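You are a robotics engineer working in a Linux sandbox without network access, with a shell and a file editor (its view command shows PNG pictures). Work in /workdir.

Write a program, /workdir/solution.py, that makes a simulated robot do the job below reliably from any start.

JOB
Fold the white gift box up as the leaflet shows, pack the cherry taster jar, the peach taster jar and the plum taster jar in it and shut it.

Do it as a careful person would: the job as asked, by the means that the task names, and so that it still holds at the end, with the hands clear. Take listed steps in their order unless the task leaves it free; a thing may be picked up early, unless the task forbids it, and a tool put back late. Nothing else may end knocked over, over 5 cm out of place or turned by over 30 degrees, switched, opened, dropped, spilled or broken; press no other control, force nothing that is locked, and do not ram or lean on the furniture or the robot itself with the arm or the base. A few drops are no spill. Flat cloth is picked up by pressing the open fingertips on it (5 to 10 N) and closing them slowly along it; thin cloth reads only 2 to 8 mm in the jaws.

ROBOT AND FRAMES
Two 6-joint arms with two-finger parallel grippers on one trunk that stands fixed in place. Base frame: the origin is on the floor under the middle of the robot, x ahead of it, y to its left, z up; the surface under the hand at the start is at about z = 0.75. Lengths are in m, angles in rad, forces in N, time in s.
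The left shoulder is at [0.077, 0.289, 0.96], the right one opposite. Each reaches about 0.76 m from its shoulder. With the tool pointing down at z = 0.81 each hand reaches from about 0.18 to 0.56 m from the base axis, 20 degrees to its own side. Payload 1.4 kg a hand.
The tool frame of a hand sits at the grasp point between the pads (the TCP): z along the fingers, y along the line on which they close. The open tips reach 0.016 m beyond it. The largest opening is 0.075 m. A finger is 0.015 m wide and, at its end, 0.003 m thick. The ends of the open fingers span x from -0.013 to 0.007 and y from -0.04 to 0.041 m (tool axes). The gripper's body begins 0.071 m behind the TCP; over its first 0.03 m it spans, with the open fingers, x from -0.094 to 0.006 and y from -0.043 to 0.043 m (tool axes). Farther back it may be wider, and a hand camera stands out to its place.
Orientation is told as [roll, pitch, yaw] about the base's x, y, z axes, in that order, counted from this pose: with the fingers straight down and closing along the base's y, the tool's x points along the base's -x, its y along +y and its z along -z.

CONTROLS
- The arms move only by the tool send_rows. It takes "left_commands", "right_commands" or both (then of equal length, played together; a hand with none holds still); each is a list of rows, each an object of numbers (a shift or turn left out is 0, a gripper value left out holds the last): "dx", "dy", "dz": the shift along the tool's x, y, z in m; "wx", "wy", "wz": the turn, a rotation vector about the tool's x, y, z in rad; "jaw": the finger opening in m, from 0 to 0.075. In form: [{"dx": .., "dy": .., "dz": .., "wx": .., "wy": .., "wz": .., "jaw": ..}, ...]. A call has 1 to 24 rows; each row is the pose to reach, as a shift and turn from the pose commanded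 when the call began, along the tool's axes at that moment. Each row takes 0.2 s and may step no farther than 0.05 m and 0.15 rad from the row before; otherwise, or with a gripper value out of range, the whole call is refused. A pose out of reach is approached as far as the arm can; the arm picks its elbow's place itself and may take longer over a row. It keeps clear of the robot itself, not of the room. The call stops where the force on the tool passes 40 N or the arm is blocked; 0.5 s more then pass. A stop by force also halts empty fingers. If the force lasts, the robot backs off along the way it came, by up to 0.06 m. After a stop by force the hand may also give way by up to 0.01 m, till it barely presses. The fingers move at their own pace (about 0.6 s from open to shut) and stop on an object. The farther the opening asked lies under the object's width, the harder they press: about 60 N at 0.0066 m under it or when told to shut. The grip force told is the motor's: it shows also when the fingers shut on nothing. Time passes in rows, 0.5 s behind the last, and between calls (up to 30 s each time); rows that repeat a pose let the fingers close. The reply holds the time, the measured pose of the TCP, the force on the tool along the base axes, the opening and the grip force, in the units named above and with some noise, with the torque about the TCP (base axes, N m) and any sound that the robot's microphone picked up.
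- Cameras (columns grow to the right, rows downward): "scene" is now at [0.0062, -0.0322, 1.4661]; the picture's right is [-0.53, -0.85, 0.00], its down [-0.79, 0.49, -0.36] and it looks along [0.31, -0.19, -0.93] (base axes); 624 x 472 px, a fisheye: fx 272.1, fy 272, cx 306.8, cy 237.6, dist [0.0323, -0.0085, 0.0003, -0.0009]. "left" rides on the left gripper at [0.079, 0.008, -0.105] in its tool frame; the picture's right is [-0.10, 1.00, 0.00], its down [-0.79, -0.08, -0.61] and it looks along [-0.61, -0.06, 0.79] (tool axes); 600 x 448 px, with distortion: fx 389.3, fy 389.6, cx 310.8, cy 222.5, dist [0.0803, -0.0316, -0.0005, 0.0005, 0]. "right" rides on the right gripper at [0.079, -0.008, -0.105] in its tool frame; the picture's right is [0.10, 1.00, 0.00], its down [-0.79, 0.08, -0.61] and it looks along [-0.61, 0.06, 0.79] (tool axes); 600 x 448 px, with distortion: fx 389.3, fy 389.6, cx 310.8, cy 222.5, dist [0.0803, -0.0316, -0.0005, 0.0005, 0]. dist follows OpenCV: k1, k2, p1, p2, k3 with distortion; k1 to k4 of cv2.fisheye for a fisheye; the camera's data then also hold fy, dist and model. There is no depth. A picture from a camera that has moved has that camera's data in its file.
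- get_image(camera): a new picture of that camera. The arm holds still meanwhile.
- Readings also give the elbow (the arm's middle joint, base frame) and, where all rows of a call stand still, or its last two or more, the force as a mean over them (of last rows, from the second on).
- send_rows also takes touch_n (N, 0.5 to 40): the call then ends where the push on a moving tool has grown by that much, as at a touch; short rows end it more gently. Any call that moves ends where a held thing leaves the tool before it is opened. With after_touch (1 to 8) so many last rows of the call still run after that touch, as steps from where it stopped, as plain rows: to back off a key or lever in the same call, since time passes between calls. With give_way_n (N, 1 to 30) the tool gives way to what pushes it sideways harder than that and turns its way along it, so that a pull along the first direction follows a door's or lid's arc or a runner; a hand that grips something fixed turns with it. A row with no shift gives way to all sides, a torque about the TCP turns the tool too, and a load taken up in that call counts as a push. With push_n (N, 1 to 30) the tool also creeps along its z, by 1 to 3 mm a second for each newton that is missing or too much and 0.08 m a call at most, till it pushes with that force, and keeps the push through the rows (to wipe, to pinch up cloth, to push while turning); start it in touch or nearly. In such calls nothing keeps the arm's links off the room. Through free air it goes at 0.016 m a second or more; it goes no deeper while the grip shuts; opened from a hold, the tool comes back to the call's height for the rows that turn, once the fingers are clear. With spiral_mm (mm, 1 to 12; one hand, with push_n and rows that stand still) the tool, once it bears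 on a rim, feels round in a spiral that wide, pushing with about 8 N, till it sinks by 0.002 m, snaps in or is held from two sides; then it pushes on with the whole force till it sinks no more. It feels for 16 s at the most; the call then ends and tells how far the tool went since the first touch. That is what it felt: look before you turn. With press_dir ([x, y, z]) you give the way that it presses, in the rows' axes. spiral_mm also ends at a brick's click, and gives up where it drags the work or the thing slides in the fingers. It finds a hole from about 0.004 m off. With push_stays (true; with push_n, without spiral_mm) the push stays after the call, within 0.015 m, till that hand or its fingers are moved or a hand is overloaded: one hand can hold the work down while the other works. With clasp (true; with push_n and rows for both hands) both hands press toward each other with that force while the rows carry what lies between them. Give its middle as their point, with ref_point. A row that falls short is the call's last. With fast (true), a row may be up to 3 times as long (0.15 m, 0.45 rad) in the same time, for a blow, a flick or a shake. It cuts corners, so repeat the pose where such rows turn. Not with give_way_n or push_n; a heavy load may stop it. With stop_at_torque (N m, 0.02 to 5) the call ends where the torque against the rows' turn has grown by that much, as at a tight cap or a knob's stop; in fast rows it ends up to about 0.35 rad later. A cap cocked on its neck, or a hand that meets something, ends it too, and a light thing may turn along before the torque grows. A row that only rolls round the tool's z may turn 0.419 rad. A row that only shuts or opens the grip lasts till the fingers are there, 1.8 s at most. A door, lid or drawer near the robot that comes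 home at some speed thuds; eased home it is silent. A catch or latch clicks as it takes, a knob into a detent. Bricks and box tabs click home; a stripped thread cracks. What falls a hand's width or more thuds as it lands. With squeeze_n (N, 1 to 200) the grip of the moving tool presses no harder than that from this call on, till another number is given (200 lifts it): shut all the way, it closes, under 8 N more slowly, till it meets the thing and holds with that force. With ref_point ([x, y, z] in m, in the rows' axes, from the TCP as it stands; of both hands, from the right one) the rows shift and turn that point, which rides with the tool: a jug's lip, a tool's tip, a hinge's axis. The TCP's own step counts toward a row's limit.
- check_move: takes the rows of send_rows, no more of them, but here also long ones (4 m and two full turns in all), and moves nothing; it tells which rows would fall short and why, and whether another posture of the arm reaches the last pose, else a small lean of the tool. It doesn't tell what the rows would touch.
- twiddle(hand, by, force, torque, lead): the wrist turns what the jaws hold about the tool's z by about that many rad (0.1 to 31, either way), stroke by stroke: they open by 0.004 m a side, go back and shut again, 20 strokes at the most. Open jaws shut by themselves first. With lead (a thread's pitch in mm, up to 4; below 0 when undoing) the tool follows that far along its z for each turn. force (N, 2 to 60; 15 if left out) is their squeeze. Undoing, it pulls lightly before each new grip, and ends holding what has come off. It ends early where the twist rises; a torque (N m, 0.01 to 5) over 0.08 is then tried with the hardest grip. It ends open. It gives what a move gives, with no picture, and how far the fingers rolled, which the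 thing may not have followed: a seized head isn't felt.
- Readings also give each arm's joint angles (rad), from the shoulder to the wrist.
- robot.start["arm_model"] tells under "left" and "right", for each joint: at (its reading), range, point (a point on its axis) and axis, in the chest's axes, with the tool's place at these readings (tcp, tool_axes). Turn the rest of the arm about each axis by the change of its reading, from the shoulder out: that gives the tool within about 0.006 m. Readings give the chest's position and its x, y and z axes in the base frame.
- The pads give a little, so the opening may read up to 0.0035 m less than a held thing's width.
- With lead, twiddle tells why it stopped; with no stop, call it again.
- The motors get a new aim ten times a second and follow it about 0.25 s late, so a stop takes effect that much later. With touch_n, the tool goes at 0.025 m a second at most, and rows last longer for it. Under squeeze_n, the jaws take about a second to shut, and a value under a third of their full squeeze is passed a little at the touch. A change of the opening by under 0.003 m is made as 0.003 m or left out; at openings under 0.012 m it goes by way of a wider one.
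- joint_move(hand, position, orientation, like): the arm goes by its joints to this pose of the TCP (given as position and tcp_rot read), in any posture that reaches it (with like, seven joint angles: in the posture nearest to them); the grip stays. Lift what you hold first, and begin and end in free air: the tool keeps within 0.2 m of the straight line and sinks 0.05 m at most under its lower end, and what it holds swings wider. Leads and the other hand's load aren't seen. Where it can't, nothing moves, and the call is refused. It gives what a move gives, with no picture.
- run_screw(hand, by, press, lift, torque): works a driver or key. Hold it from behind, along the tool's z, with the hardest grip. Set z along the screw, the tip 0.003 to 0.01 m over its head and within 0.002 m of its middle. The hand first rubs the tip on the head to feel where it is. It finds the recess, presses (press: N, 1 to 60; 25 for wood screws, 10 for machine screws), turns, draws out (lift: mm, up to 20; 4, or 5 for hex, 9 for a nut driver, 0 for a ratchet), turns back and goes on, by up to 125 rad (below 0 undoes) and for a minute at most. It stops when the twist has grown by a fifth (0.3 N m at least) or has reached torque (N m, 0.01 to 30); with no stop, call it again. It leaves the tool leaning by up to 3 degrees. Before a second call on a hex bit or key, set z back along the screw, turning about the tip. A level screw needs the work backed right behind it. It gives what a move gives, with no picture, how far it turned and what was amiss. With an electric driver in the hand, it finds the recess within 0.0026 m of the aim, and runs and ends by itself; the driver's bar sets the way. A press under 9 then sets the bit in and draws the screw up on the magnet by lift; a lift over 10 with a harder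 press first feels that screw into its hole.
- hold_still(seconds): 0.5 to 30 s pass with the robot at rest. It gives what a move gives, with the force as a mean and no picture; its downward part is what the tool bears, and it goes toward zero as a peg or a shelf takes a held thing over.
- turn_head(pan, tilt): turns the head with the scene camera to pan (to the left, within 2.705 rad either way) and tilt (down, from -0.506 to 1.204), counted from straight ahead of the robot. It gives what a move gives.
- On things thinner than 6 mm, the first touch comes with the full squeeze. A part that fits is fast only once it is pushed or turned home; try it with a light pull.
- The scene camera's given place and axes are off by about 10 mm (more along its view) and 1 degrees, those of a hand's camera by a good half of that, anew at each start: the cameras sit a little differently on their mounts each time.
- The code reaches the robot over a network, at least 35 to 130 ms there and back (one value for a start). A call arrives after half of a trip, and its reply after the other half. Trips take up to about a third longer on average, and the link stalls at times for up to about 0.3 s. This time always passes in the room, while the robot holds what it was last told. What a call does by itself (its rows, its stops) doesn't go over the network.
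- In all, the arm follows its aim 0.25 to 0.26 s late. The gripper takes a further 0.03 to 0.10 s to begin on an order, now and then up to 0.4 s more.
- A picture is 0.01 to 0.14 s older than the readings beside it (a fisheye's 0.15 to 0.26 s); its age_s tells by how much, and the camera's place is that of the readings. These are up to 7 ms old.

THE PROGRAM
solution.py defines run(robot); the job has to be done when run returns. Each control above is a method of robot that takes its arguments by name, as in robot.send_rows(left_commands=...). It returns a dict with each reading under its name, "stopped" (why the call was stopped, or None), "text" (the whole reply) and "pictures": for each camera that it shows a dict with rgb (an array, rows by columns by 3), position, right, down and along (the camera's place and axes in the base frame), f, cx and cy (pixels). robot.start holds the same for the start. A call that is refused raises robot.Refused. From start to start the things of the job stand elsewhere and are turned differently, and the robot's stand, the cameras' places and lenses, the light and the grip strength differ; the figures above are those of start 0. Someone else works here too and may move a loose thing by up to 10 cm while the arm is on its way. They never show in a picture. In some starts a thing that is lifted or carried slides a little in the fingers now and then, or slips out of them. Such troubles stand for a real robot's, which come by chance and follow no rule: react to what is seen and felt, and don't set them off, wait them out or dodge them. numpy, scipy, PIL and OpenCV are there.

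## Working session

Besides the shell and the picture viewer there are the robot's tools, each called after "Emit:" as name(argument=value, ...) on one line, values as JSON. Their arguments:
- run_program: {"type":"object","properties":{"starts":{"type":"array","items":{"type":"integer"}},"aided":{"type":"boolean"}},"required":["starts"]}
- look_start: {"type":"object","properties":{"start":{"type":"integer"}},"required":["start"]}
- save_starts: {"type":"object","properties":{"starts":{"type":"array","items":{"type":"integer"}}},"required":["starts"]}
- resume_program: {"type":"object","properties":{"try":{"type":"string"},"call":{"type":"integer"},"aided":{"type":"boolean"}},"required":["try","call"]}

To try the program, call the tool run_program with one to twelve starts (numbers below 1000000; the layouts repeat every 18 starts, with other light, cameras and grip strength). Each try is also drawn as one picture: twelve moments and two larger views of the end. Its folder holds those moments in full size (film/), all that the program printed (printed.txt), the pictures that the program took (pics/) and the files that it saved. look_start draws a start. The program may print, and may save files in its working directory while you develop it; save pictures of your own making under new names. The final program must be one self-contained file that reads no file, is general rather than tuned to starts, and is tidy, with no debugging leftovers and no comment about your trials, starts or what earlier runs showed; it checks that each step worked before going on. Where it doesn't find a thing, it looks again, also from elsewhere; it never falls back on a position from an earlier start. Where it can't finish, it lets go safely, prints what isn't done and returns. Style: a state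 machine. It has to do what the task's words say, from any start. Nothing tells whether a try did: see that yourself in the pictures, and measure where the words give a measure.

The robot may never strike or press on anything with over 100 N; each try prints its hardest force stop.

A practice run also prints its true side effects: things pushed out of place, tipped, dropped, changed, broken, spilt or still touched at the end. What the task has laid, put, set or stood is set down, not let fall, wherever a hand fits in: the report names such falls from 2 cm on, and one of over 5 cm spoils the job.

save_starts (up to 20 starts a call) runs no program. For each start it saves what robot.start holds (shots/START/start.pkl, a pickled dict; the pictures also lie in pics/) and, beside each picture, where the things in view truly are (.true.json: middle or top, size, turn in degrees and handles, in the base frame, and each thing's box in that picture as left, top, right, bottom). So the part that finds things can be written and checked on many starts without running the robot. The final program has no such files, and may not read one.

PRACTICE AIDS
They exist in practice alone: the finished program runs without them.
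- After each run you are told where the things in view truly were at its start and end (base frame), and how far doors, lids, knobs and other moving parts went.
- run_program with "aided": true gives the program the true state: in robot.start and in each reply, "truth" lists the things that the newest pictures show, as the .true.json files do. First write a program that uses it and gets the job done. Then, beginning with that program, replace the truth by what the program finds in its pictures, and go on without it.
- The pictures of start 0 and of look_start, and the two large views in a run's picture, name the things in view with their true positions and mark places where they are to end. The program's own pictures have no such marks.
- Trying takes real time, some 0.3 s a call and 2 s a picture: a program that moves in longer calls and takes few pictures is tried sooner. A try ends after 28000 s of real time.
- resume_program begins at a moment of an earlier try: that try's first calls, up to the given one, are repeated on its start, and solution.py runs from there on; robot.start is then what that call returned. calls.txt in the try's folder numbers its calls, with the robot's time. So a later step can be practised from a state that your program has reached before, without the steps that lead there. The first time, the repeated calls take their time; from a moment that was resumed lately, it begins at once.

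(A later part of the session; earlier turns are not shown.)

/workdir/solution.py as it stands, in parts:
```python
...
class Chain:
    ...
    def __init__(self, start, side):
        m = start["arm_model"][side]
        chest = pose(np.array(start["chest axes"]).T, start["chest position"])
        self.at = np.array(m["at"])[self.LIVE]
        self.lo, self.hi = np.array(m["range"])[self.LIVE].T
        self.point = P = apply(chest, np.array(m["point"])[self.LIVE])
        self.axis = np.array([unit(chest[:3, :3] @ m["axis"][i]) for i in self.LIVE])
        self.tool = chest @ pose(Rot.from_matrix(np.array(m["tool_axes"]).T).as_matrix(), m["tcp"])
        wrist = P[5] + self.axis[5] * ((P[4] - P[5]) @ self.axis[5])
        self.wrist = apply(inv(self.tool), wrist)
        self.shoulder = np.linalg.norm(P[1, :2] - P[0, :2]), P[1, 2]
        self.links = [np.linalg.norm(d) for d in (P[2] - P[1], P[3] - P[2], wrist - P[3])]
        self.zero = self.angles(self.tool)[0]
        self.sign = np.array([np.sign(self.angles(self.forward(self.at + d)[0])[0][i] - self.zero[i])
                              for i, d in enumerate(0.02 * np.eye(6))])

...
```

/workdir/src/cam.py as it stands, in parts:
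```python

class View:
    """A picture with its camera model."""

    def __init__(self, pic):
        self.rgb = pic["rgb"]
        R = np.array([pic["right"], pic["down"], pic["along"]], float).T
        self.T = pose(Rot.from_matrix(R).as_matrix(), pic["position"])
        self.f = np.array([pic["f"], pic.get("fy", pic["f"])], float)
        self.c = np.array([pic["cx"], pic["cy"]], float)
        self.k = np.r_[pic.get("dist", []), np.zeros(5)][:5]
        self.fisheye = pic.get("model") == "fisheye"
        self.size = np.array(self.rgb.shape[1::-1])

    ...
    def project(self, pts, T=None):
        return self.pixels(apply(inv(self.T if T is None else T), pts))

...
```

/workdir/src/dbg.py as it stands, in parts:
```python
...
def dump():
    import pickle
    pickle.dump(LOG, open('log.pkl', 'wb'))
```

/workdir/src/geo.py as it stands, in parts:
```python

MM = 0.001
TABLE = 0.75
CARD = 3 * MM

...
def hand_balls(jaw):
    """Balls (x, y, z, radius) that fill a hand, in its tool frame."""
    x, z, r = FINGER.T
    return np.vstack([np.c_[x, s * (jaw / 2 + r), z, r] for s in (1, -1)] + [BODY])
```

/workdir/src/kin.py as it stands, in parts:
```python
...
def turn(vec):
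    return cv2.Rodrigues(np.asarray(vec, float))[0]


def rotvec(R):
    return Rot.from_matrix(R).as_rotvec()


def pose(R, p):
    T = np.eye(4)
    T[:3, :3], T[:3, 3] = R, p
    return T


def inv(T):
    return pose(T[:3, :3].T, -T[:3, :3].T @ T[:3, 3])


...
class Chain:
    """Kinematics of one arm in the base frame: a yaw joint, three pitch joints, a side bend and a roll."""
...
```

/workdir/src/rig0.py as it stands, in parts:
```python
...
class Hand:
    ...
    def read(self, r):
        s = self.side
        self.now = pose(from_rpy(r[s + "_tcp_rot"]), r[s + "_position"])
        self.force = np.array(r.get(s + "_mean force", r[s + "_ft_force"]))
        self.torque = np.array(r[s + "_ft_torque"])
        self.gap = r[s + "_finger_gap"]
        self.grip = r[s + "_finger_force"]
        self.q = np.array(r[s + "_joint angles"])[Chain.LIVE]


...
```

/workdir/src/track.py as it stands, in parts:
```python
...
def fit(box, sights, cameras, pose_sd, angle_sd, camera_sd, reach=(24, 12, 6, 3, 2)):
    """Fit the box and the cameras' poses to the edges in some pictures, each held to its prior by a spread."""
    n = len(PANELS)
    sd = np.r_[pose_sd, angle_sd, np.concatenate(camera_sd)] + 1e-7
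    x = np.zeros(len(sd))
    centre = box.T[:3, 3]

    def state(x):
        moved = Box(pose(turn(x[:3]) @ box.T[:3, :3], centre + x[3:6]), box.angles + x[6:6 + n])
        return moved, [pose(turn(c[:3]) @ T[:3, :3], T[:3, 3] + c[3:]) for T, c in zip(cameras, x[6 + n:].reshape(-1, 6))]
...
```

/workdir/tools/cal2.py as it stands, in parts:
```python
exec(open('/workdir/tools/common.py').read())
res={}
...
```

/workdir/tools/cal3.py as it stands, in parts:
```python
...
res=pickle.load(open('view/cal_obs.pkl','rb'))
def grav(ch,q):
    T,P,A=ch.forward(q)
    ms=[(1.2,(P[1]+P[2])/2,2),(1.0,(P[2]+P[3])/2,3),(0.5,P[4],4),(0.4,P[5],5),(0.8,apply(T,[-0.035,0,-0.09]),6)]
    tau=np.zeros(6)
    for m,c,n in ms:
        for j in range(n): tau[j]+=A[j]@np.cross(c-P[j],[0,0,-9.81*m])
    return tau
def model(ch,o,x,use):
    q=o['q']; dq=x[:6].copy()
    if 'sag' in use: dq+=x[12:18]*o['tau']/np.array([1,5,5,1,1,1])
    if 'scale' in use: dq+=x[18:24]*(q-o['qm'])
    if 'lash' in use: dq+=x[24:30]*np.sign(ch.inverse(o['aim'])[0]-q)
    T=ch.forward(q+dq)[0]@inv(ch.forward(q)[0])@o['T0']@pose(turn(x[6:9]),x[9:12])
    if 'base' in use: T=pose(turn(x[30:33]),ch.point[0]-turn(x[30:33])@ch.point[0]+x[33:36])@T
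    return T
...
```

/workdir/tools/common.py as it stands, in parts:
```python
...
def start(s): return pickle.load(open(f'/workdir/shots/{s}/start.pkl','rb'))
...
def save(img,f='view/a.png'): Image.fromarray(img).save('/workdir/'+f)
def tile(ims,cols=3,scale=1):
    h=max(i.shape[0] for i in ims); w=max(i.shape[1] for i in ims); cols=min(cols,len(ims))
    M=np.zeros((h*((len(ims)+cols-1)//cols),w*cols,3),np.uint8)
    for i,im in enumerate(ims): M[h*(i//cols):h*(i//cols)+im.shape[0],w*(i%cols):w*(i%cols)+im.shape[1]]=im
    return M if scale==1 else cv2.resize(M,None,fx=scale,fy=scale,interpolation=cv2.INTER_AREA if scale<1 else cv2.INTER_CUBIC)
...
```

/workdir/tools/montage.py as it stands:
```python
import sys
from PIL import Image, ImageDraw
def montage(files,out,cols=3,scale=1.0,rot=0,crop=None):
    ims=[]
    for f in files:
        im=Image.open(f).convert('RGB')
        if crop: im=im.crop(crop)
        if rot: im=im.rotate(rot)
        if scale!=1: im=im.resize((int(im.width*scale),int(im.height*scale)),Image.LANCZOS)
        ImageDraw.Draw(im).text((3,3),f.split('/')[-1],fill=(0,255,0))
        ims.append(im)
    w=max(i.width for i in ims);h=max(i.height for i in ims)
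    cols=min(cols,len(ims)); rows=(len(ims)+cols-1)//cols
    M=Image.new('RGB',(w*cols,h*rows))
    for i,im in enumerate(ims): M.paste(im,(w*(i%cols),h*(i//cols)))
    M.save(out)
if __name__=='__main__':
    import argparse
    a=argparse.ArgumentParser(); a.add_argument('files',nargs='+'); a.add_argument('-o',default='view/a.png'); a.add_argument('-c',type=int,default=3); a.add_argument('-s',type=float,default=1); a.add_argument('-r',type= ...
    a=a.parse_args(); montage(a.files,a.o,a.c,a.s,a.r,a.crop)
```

```bash
cd /workdir; cat > tools/cal6.py <<'EOF'
exec(open('/workdir/tools/cal3.py').read().split('for s,R in res.items()')[0])
ims=[]; mounts={}
for s,R in res.items():
    D=pickle.load(open(f'runs/020_start{s}/cal.pkl','rb'))
    for side in ('left','right'):
        ch=Chain(R['start'],side); obs=[o for o in R['obs'] if o['side']==side and o['share']>0.7]
        for o in obs:
            o['W']=np.linalg.cholesky(np.linalg.inv(o['cov']+np.diag([0.001]*3+[0.0003]*3)**2)).T; o['tau']=grav(ch,o['q']); o['qm']=0
        use=('base','sag','lash')
        sd=np.r_[[0.008,0.01,0.01,0.06,0.04,0.04],[0.012]*3,[0.005]*3,[0.004]*6,[0.015]*6,[0.001]*6,[0.006]*3,[0.02]*3]
        mu=np.zeros(36); mu[12:18]=np.radians([0,.33,.27,.45,.6,0]); mu[31]=-0.019; mu[24]=-0.0015
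        err=lambda x:[np.r_[rotvec(o['T'][:3,:3]@T[:3,:3].T),o['T'][:3,3]-T[:3,3]] for o in obs for T in [model(ch,o,x,use)]]
        f=lambda x: np.r_[np.concatenate([o['W']@e for o,e in zip(obs,err(x))]),(x-mu)/sd]
        r=least_squares(f,mu,x_scale=sd); x=r.x; C=np.linalg.inv(r.jac.T@r.jac)
        M0=[inv(o['now'])@o['T0'] for o in obs]
        M=M0[0]@pose(turn(x[6:9]),x[9:12]); mounts[s,side]=M
        print(s,side,'chi %.2f'%np.sqrt(2*r.cost/6/len(obs)),'nominal',(M0[0][:3,3]*1000).round(1),np.std([m[:3,3] for m in M0],0).round(4)*1000,'fit',(M[:3,3]*1000).round(1),'sd',(np.sqrt(np.diag(C))[9:12]*1000).round(1))
        row=[]
        for gap in (0.075,0.0):
            ds=[d for d in D['data'] if d['side']==side and abs(d['gap']-gap)<0.004]
            v=View.__new__(View); v.__dict__.update(ds[0]['view']); im=np.max([d['view']['rgb'] for d in ds],0); g=ds[0]['gap']
            for sg in ((1,-1) if gap else (1,)):
                P=np.array([[xx,sg*(g/2+yy),0.016] for xx,yy in ((6,0),(6,0.003),(-6,0))]); P[:,0]/=1000
                px=v.project(P,M); px0=v.project(P,M0[0]); c=px[0].round().astype(int)
                crop=cv2.resize(im[c[1]-15:c[1]+15,c[0]-15:c[0]+15],None,fx=6,fy=6,interpolation=cv2.INTER_CUBIC)
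                for Q,col in ((px,(0,255,0)),(px0,(255,0,0))):
                    for p in Q: cv2.circle(crop,tuple(((p-c+15.5)*6).astype(int)),2,col,-1)
                ims.append(crop)
save(tile(ims,6))
pickle.dump(mounts,open('view/mounts.pkl','wb'))
EOF
python3 tools/cal6.py
```

```text
1 left chi 0.74 nominal [  77.9    7.3 -105. ] [0.4 0.5 0.3] fit [ 71.8   5.8 -96.6] sd [1.3 0.4 0.4]
1 right chi 0.78 nominal [  81.1   -8.1 -104.3] [1.3 0.4 0.5] fit [  70.3   -9.4 -103. ] sd [1.3 0.4 0.6]
2 left chi 1.32 nominal [  79.1    8.  -104.7] [0.5 0.3 0.4] fit [  75.8    8.4 -101.4] sd [1.4 0.4 0.4]
2 right chi 0.80 nominal [  79.2   -8.6 -105.4] [0.4 0.7 0.3] fit [ 76.1  -5.2 -99.6] sd [1.3 0.4 0.6]
14 left chi 0.87 nominal [  78.6    7.4 -104.9] [0.3 0.6 0.3] fit [  81.     2.9 -100.2] sd [1.4 0.4 0.5]
14 right chi 0.66 nominal [  80.1   -6.8 -105.3] [0.8 0.5 0.4] fit [  75.2   -8.4 -103.5] sd [1.3 0.5 0.5]
15 left chi 0.59 nominal [  79.8    8.4 -104.2] [0.4 0.5 0.4] fit [ 74.1   8.7 -98.7] sd [1.3 0.4 0.5]
15 right chi 0.80 nominal [  79.4   -8.9 -105.4] [0.7 0.6 0.5] fit [  80.    -9.2 -103.9] sd [1.4 0.4 0.5]
```

View /workdir/view/a.png

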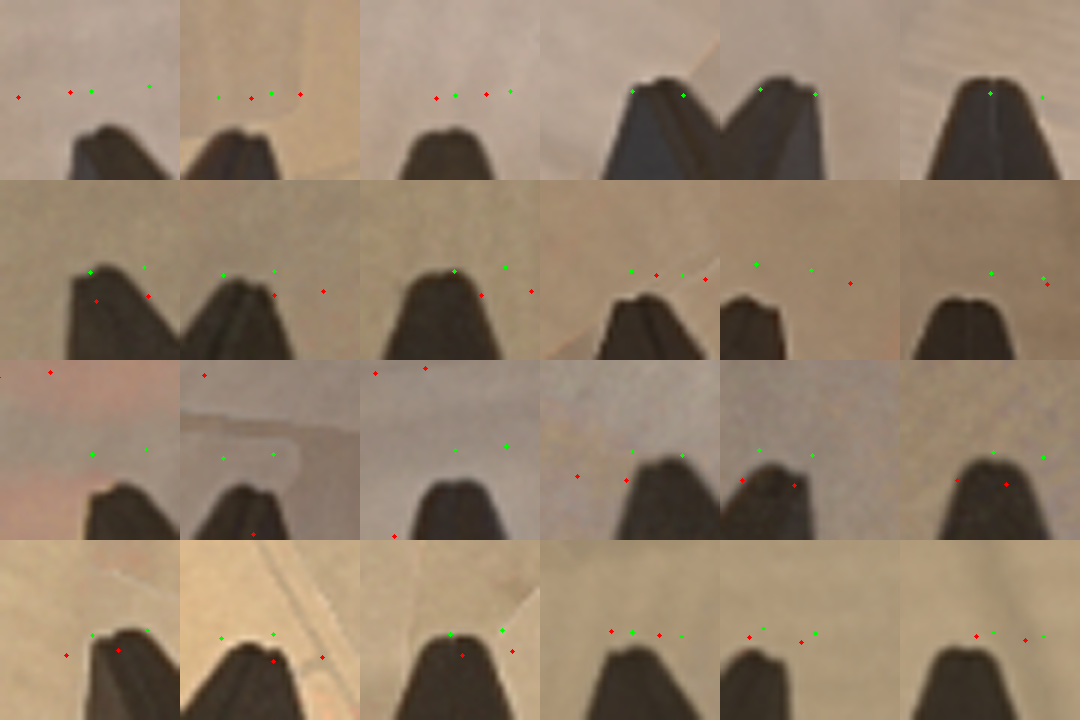

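```bash
cd /workdir; cat > tools/cal7.py <<'EOF'
exec(open('/workdir/tools/common.py').read())
from scipy.optimize import least_squares
mounts=pickle.load(open('view/mounts.pkl','rb'))
def fingertip(grey, guess):
    u, v = guess.round().astype(int)
    crop = cv2.resize(grey[v-32:v+40, u-40:u+40], None, fx=4, fy=4, interpolation=cv2.INTER_CUBIC)
    dark = crop < (np.percentile(crop, 3) + np.percentile(crop, 70)) / 2
    n, label, stats, _ = cv2.connectedComponentsWithStats(dark.astype(np.uint8))
    k = 1 + stats[1:, 4].argmax(); top = stats[k, 1]
    row = np.flatnonzero(label[top + 20] == k)
    return (np.array([row.mean(), top - 0.5]) + 0.5) / 4 - 0.5 + [u - 40, v - 32], len(row)/4
data=[]
for s in (1,2,14,15):
    D=pickle.load(open(f'runs/020_start{s}/cal.pkl','rb'))
    for side in ('left','right'):
        for gap in (0.075,0.03):
            ds=[d for d in D['data'] if d['side']==side and abs(d['gap']-gap)<0.004]
            v=View.__new__(View); v.__dict__.update(ds[0]['view']); im=np.max([d['view']['rgb'].mean(2) for d in ds],0).astype(np.float32); g=np.mean([d['gap'] for d in ds])
            for sg in (1,-1):
                px=v.project([[0.006,sg*(g/2+0.002),0.016]],mounts[s,side])[0]
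                p,w=fingertip(im,px); data.append((s,side,g,sg,v,p)); print(s,side,round(g,4),sg,(p-px).round(1),w)
keys=list(mounts)
def f(x):
    r=[]
    for s,side,g,sg,v,p in data:
        i=keys.index((s,side)); d=x[3+6*i:9+6*i]; M=mounts[s,side]
        r+=list((v.project([[x[0],sg*(g/2+x[1]),x[2]]],pose(turn(d[:3]),d[3:])@M)[0]-p)/0.3)
    return np.r_[r,x[3:]/np.tile([0.003,0.003,0.02,0.002,0.002,0.002],8)]
r=least_squares(f,np.r_[0.006,0.002,0.016,np.zeros(48)],x_scale=0.001)
print(r.x[:3]*1000,np.abs(r.fun[:64]).mean()*0.3); print((r.x[3:].reshape(8,6)*[57,57,57,1000,1000,1000]).round(1))
EOF
python3 tools/cal7.py
```

```text
1 left 0.0748 1 [-2.8  6.3] 13.0
1 left 0.0748 -1 [-0.2  5.5] 13.0
1 left 0.03 1 [-2.6  5.8] 11.25
1 left 0.03 -1 [-0.3  5.6] 11.25
1 right 0.0748 1 [-0.  -2.6] 13.5
1 right 0.0748 -1 [-0.2 -2.5] 13.0
1 right 0.03 1 [-0.4 -2.6] 11.75
1 right 0.03 -1 [ 0.4 -2.6] 10.5
2 left 0.0749 1 [-2.8 -0.7] 12.25
2 left 0.0749 -1 [-0.5  0.9] 12.5
2 left 0.03 1 [-2.6 -0.2] 10.5
2 left 0.03 -1 [-0.9  0.6] 11.25
2 right 0.0749 1 [-3.3  3.3] 12.5
2 right 0.0749 -1 [-5.6  5.1] 13.0
2 right 0.03 1 [-4.2  4. ] 11.25
2 right 0.03 -1 [-4.4  4.6] 11.0
14 left 0.0749 1 [-0.2  5.3] 12.5
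14 left 0.0749 -1 [0.8 4.6] 12.0
14 left 0.03 1 [-0.4  5.3] 11.0
14 left 0.03 -1 [0.9 5. ] 11.0
14 right 0.075 1 [0.8 0.6] 13.0
14 right 0.075 -1 [-0.8  1.8] 12.5
14 right 0.03 1 [-0.2  0.7] 11.0
14 right 0.03 -1 [-0.   1.5] 10.75
15 left 0.0751 1 [ 0.2 -0.6] 13.0
15 left 0.0751 -1 [2.2 0.8] 13.0
15 left 0.0299 1 [ 0.4 -0.1] 10.75
15 left 0.0299 -1 [1.7 0.5] 11.5
15 right 0.0749 1 [-4.6  1.9] 12.0
15 right 0.0749 -1 [-5.2  3.1] 12.0
15 right 0.0299 1 [-4.8  2.5] 10.75
15 right 0.0299 -1 [-4.7  2.9] 10.0
[ 5.687  1.77  15.098] 0.06966532721753049
[[ 0.   0.  -0.1  1.5  0.6 -0.3]
 [-0.  -0.   0.  -1.4  0.1 -0.7]
 [ 0.   0.   0.5 -0.1  0.6 -1.2]
 [-0.  -0.   0.5 -0.   1.4  1.6]
 [ 0.   0.  -0.1  1.   0.   0.3]
 [ 0.  -0.   0.4 -0.8  0.1  0.8]
 [ 0.   0.   0.5 -0.1 -0.4 -1. ]
 [-0.  -0.   0.3 -0.   1.7  0.6]]
```

```bash
cd /workdir; mkdir -p old; cp -r src old/src1; cat > src/kin.py <<'EOF'
import numpy as np
import cv2
from scipy.optimize import least_squares
from scipy.spatial.transform import Rotation

MM = 0.001
DEG = np.pi / 180
TABLE = 0.75
DOWN = np.diag([-1.0, 1.0, -1.0])
EX, EY, EZ = np.eye(3)
RANDOM = np.random.default_rng(0)


# ---------------------------------------------------------------- poses (single or stacked)

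def norm(v):
    return np.linalg.norm(v, axis=-1)


def unit(v):
    return np.asarray(v, float) / (norm(v)[..., None] + 1e-12)


def vec(*parts):
    return np.stack(np.broadcast_arrays(*parts), -1).astype(float)


def wrap(a):
    return (a + np.pi) % (2 * np.pi) - np.pi


def turn(v):
    """The rotation matrix of a rotation vector."""
    x, y, z = np.moveaxis(unit(v), -1, 0)
    K = vec(0, -z, y, z, 0, -x, -y, x, 0).reshape(x.shape + (3, 3))
    a = norm(v)[..., None, None]
    return np.eye(3) + np.sin(a) * K + (1 - np.cos(a)) * (K @ K)


def rotvec(R):
    return Rotation.from_matrix(R).as_rotvec()


def pose(R, p):
    T = np.zeros(np.broadcast_shapes(np.shape(R)[:-2], np.shape(p)[:-1]) + (4, 4))
    T[..., :3, :3], T[..., :3, 3], T[..., 3, 3] = R, p, 1
    return T


def rotate(T, v):
    return (T[..., :3, :3] @ np.asarray(v, float)[..., None])[..., 0]


def inv(T):
    R = np.swapaxes(T[..., :3, :3], -1, -2)
    return pose(R, -rotate(R, T[..., :3, 3]))


def apply(T, pts):
    """Carry one point, or rows of points, by a pose."""
    if np.ndim(pts) == 1:
        return rotate(T, pts) + T[..., :3, 3]
    return pts @ np.swapaxes(T[..., :3, :3], -1, -2) + T[..., None, :3, 3]


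def shifted(T, d):
    return pose(T[..., :3, :3], T[..., :3, 3] + d)


def nudged(T, d):
    """A pose turned about its own origin by d[:3] and shifted by d[3:], both in the base's axes."""
    return pose(turn(d[:3]) @ T[:3, :3], T[:3, 3] + d[3:])


def difference(A, B):
    """The nudge that takes B to A."""
    return np.r_[rotvec(A[:3, :3] @ B[:3, :3].T), A[:3, 3] - B[:3, 3]]


def on_table(x, y, yaw):
    return pose(turn(vec(0, 0, yaw)), vec(x, y, TABLE))


def heading(T):
    return np.arctan2(T[1, 0], T[0, 0])


# ---------------------------------------------------------------- arms

class Chain:
    """Kinematics of one arm: a yaw joint, three pitch joints, a side bend and a roll."""
    LIVE = [0, 1, 3, 4, 5, 6]

    def __init__(self, start, side):
        m = start["arm_model"][side]
        chest = pose(np.array(start["chest axes"]).T, start["chest position"])
        self.at = np.array(m["at"])[self.LIVE]
        self.lo, self.hi = np.array(m["range"])[self.LIVE].T
        self.point = P = apply(chest, np.array(m["point"])[self.LIVE])
        self.axis = unit(rotate(chest, np.array(m["axis"])[self.LIVE]))
        self.tool = chest @ pose(Rotation.from_matrix(np.array(m["tool_axes"]).T).as_matrix(), m["tcp"])
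        wrist = P[5] + self.axis[5] * ((P[4] - P[5]) @ self.axis[5])
        self.wrist = apply(inv(self.tool), wrist)
        self.shoulder = norm(P[1, :2] - P[0, :2]), P[1, 2]
        self.links = norm(P[2] - P[1]), norm(P[3] - P[2]), norm(wrist - P[3])
        self.zero = self.angles(self.tool)[0]
        self.sign = np.sign(np.diag(self.angles(self.forward(self.at + 0.02 * np.eye(6))[0])[0] - self.zero))

    def forward(self, q):
        """The tool's pose, and a point and the direction of each joint's axis."""
        turns = turn(self.axis * (q - self.at)[..., None])
        T, points, axes = pose(np.eye(3), np.zeros(q.shape[:-1] + (3,))), [], []
        for i, point in enumerate(self.point):
            points.append(apply(T, point))
            axes.append(rotate(T, self.axis[i]))
            T = T @ pose(turns[..., i, :, :], point - turns[..., i, :, :] @ point)
        return T @ self.tool, np.stack(points, -2), np.stack(axes, -2)

    def angles(self, T):
        """Geometric joint angles for tool poses, and the length of reach left over."""
        R, W = T[..., :3, :3], apply(T, self.wrist)
        dx, dy = W[..., 0] - self.point[0, 0], W[..., 1] - self.point[0, 1]
        yaw = np.arctan2(dy, dx)
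        c, s = np.cos(yaw)[..., None], np.sin(yaw)[..., None]
        out, side = R[..., 0, :] * c + R[..., 1, :] * s, R[..., 1, :] * c - R[..., 0, :] * s
        dip = np.arctan2(-R[..., 2, 2], out[..., 2])
        upper, fore, hand = self.links
        r = np.hypot(dx, dy) - hand * np.cos(dip) - self.shoulder[0]
        z = W[..., 2] + hand * np.sin(dip) - self.shoulder[1]
        span, aim = np.hypot(r, z), np.arctan2(-z, r)
        first = aim - np.arccos(np.clip((upper ** 2 + span ** 2 - fore ** 2) / (2 * upper * span), -1, 1))
        second = aim + np.arccos(np.clip((fore ** 2 + span ** 2 - upper ** 2) / (2 * fore * span), -1, 1))
        u = -out * np.sin(dip)[..., None] - R[..., 2, :] * np.cos(dip)[..., None]
        bend, roll = np.arcsin(np.clip(side[..., 2], -1, 1)), np.arctan2(u[..., 1], u[..., 0])
        return vec(yaw, first, second - first, dip - second, bend, roll), upper + fore - span

    def inverse(self, T):
        """Joint angles for tool poses, and the length of reach left over."""
        g, spare = self.angles(T)
        middle = (self.lo + self.hi) / 2
        return middle + wrap(self.at + self.sign * (g - self.zero) - middle), spare


TIP = np.array([0, 0, 16 * MM])
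WIDE = 75 * MM
STIFFNESS = np.array([80.0, 80, 80, 10, 10, 10])


class Arm:
    """One arm: its readings, and how its true pose differs from them."""
    # Joint offsets (6), sag of the four loaded joints (4), lean (2) and shift (3) of the base, camera mount (6).
    USUAL = np.r_[np.zeros(6), 0.0012, 0.001, 0.008, 0.01, 0, -0.019, np.zeros(9)]
    SPREAD = np.r_[0.008, 0.01, 0.01, 0.06, 0.04, 0.04, 0.0007, 0.0007, 0.004, 0.004,
                   0.006, 0.006, 0.02, 0.012, 0.012, 0.012, 0.012, 0.012, 0.004, 0.004, 0.006]

    def __init__(self, start, side):
        self.side, self.chain = side, Chain(start, side)
        self.error = self.USUAL.copy()
        self.read(start)
        self.aim, self.jaw = self.reading, self.gap
        self.nominal_mount = inv(self.reading) @ View(start["pictures"][side]).T
        self.load = None

    def read(self, reply):
        s = self.side
        self.reading = pose(Rotation.from_euler("xyz", reply[s + "_tcp_rot"]).as_matrix() @ DOWN, reply[s + "_position"])
        self.gap, self.grip = reply[s + "_finger_gap"], reply[s + "_finger_force"]

    def base(self):
        R, foot = turn(np.r_[self.error[10:12], 0]), self.chain.point[0]
        return pose(R, foot - R @ foot + self.error[12:15])

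    def bend(self, q):
        """True joint angles less their readings."""
        T, P, axes = self.chain.forward(q)
        masses = [(1.2, (P[..., 1, :] + P[..., 2, :]) / 2, 2), (1.0, (P[..., 2, :] + P[..., 3, :]) / 2, 3),
                  (0.5, P[..., 4, :], 4), (1.2, apply(T, [-0.038, 0, -0.115]), 5)]
        weight = sum((np.cross(c[..., None, :] - P, -9.81 * m * EZ) * axes).sum(-1) * (np.arange(6) < n) for m, c, n in masses)
        return self.error[:6] + weight * np.r_[0, self.error[6:10], 0]

    def true_joints(self, reading):
        q = self.chain.inverse(reading)[0]
        return q + self.bend(q)

    def tool_at(self, q):
        return self.base() @ self.chain.forward(q)[0]

    @property
    def q(self):
        return self.true_joints(self.reading)

    @property
    def tool(self):
        return self.tool_at(self.q)

    @property
    def mount(self):
        return self.nominal_mount @ pose(turn(self.error[15:18]), self.error[18:])

    def camera(self, read):
        """The true pose of the hand's camera, from the pose that comes with a picture."""
        return self.tool_at(self.true_joints(read @ inv(self.nominal_mount))) @ self.mount

    def solve(self, T):
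        """True joint angles for true tool poses, and their least distance from a limit (below 0: out of reach)."""
        q, spare = self.chain.inverse(inv(self.base()) @ T)
        return q, np.minimum(self.leeway(q), 10 * spare - 0.05)

    def leeway(self, q):
        offset = self.error[:6]
        return np.minimum(q - self.chain.lo - np.maximum(offset, 0), self.chain.hi + np.minimum(offset, 0) - q).min(-1)

    def levers(self, q):
        """How each joint moves the fingertips."""
        T, points, axes = self.chain.forward(q)
        return np.cross(axes, apply(T, TIP)[..., None, :] - points)

    def give(self, q, force):
        """How far the soft joints trail their aims while the fingertips exert a force."""
        return (self.levers(q) * np.asarray(force)[..., None, :]).sum(-1) / STIFFNESS

    def push(self):
        """The force that the fingertips exert, from how far the joints trail their aims."""
        q = self.chain.inverse(self.reading)[0]
        trust = 1 / np.array([0.6, 0.8, 0.6, 0.1, 0.1, 0.1])
        torque = STIFFNESS * (self.chain.inverse(self.aim)[0] - q)
        return np.linalg.lstsq(self.levers(q) * trust[:, None], torque * trust, rcond=None)[0]
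EOF
python3 - <<'EOF'
import re
s=open('/workdir/src/cam.py').read()
s=s.replace('Rot.from_matrix','Rotation.from_matrix').replace('\n\nclass View:','\n\n# ---------------------------------------------------------------- cameras\n\nclass View:')
open('/workdir/src/cam.py','w').write(s)
s=open('/workdir/src/geo.py').read()
s=s.replace('MM = 0.001\nTABLE = 0.75\n','# ---------------------------------------------------------------- the box\n\n')
open('/workdir/src/geo.py','w').write(s)
EOF
python3 - <<'EOF'
exec(open('/workdir/tools/common.py').read())
st=start(1); a=Arm(st,'left'); print(a.q,a.chain.lo,a.chain.hi); print(a.tool, a.reading); print(a.solve(a.tool))
print(a.chain.point,a.chain.axis,a.chain.links)
print(st.keys())
print(st['text'][:1500])
EOF
```

```text
[0.325 0.307 1.553 1.299 1.575 0.326] [-2.583 -1.536  0.035 -1.536  0.035 -2.059] [3.019 2.059 3.054 1.536 3.107 2.059]
[[-1.    -0.     0.004  0.345]
 [-0.     1.     0.009  0.189]
 [-0.004  0.009 -1.     0.965]
 [ 0.     0.     0.     1.   ]] [[-1.     0.     0.     0.347]
 [ 0.     1.     0.004  0.189]
 [ 0.     0.004 -1.     0.964]
 [ 0.     0.     0.     1.   ]]
(array([0.325, 0.307, 1.553, 1.299, 1.575, 0.326]), np.float64(0.2364265601439166))
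[[0.06  0.3   0.919]
 [0.079 0.294 0.96 ]
 [0.153 0.269 1.212]
 [0.391 0.188 1.204]
 [0.429 0.176 1.13 ]
 [0.391 0.188 1.095]] [[ 0.     0.    -1.   ]
 [ 0.32   0.948  0.   ]
 [ 0.32   0.948  0.   ]
 [ 0.32   0.948  0.   ]
 [ 0.948 -0.32  -0.001]
 [ 0.    -0.004  1.   ]] (np.float64(0.2640418545647155), np.float64(0.25224478224247493), np.float64(0.07394196872489775))
dict_keys(['stopped', 'text', 'clock', 'left_position', 'left_tcp_rot', 'left_ft_force', 'left_ft_torque', 'left_finger_gap', 'left_finger_force', 'left_joint angles', 'left_elbow', 'right_position', 'right_tcp_rot', 'right_ft_force', 'right_ft_torque', 'right_finger_gap', 'right_finger_force', 'right_joint angles', 'right_elbow', 'chest position', 'chest axes', 'head pan, tilt', 'pictures', 'arm_model'])
clock: 0.0
left_position: [0.3472, 0.1889, 0.9637]
left_tcp_rot: [0.004, 0.0, 0.0]
left_ft_force: [0.1, -0.4, -0.7]
left_ft_torque: [-0.02, 0.01, 0.01]
left_finger_gap: 0.0749
left_finger_force: 0.0
left_joint angles: [0.325, 0.298, 0.0, 1.546, 1.299, 1.574, 0.326]
left_elbow: [0.152, 0.2689, 1.2119]
right_position: [0.3013, -0.1436, 1.0134]
right_tcp_rot: [0.005, 0.0, 0.0]
right_ft_force: [0.2, -0.2, -0.4]
right_ft_torque: [0.01, -0.03, 0.01]
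right_finger_gap: 0.0749
right_finger_force: 0.1
right_joint angles: [0.499, 0.211, 0.0, 1.459, 1.47, 1.566, 0.499]
right_elbow: [0.126, -0.264, 1.218]
chest position: [0.0001, -0.0, 0.96]
chest axes: [[1.0, -0.0004, 0.0], [0.0004, 1.0, 0.0], [0.0, 0.0, 1.0]]
head pan, tilt: [-0.038, 1.201]
```

```bash
cd /workdir; ls runs/020_start1/film runs/017_start15/film | head -40; cat runs/020_start1/calls.txt | head -12; python3 tools/montage.py runs/020_start1/film.png -c 1 -s 1 2>&1 | tail -1
```

```text
runs/017_start15/film:
00_0s.png
01_6s.png
02_11s.png
03_12s.png
04_18s.png
05_25s.png
06_25s.png
07_31s.png
08_37s.png
09_43s.png
10_60s.png
11_60s.png

runs/020_start1/film:
00_0s.png
01_10s.png
02_15s.png
03_27s.png
04_38s.png
05_51s.png
06_56s.png
07_68s.png
08_79s.png
09_90s.png
10_95s.png
11_104s.png
1 1.3 s turn_head
2 2.8 s joint_move
3 4.2 s joint_move
4 4.3 s get_image
5 5.6 s joint_move
6 6.8 s send_rows
7 6.9 s get_image
8 8.0 s joint_move
9 9.8 s send_rows
10 9.9 s get_image
11 11.0 s joint_move
12 12.3 s send_rows
```

View /workdir/runs/020_start1/film.png

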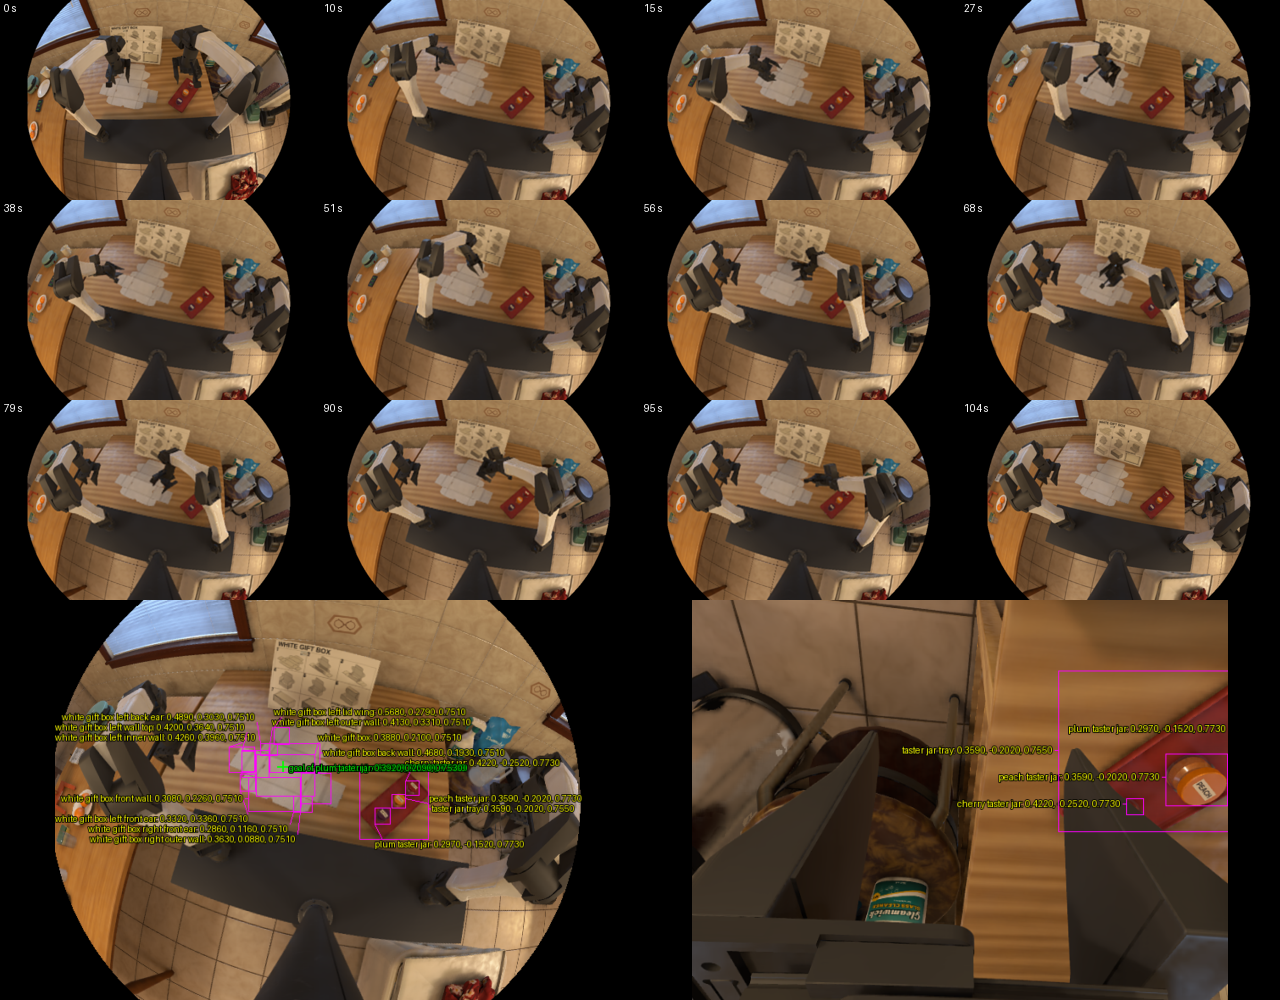

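```bash
cd /workdir; cat > tools/t1.py <<'EOF'
exec(open('/workdir/tools/common.py').read())
ims=[]
for s in (1,4):
    st=start(s); v=View(st['pictures']['scene']); S=3
    im=cv2.resize(v.rgb,None,fx=S,fy=S,interpolation=cv2.INTER_CUBIC)
    for side in ('left','right'):
        a=Arm(st,side); T,P,A=a.chain.forward(a.q)
        b=hand_balls(a.gap); B=[(apply(T,x[:3]),x[3]) for x in b[42:]]
        up=np.cross(unit(P[3]-P[2]),A[2])
        for t in np.linspace(0,1,5): B+=[(P[1]+t*(P[2]-P[1]),0.04),(P[2]+t*(P[3]-P[2])+up*0.05*(1-t),0.04)]
        B+=[(P[4],0.035),(P[0],0.04)]
        for c,r in B:
            p=v.project([c])[0]; e=unit(np.cross(c-v.T[:3,3],EX)); rr=norm(v.project([c+e*r])[0]-p)
            cv2.circle(im,tuple(((p+.5)*S).astype(int)),int(rr*S),(0,255,0),1,cv2.LINE_AA)
    pl=np.array([(x,y,0.893) for x in (0.145,) for y in np.linspace(-.4,.4,17)]+[(x,y,0.893) for y in (-.37,.37) for x in np.linspace(-0.05,.145,8)])
    for p in v.project(pl): cv2.circle(im,tuple(((p+.5)*S).astype(int)),2,(255,0,0),-1)
    ims.append(im[150:1050,100:1700])
save(tile(ims,1,0.8))
EOF
python3 tools/t1.py
```

```text
(no output)
```

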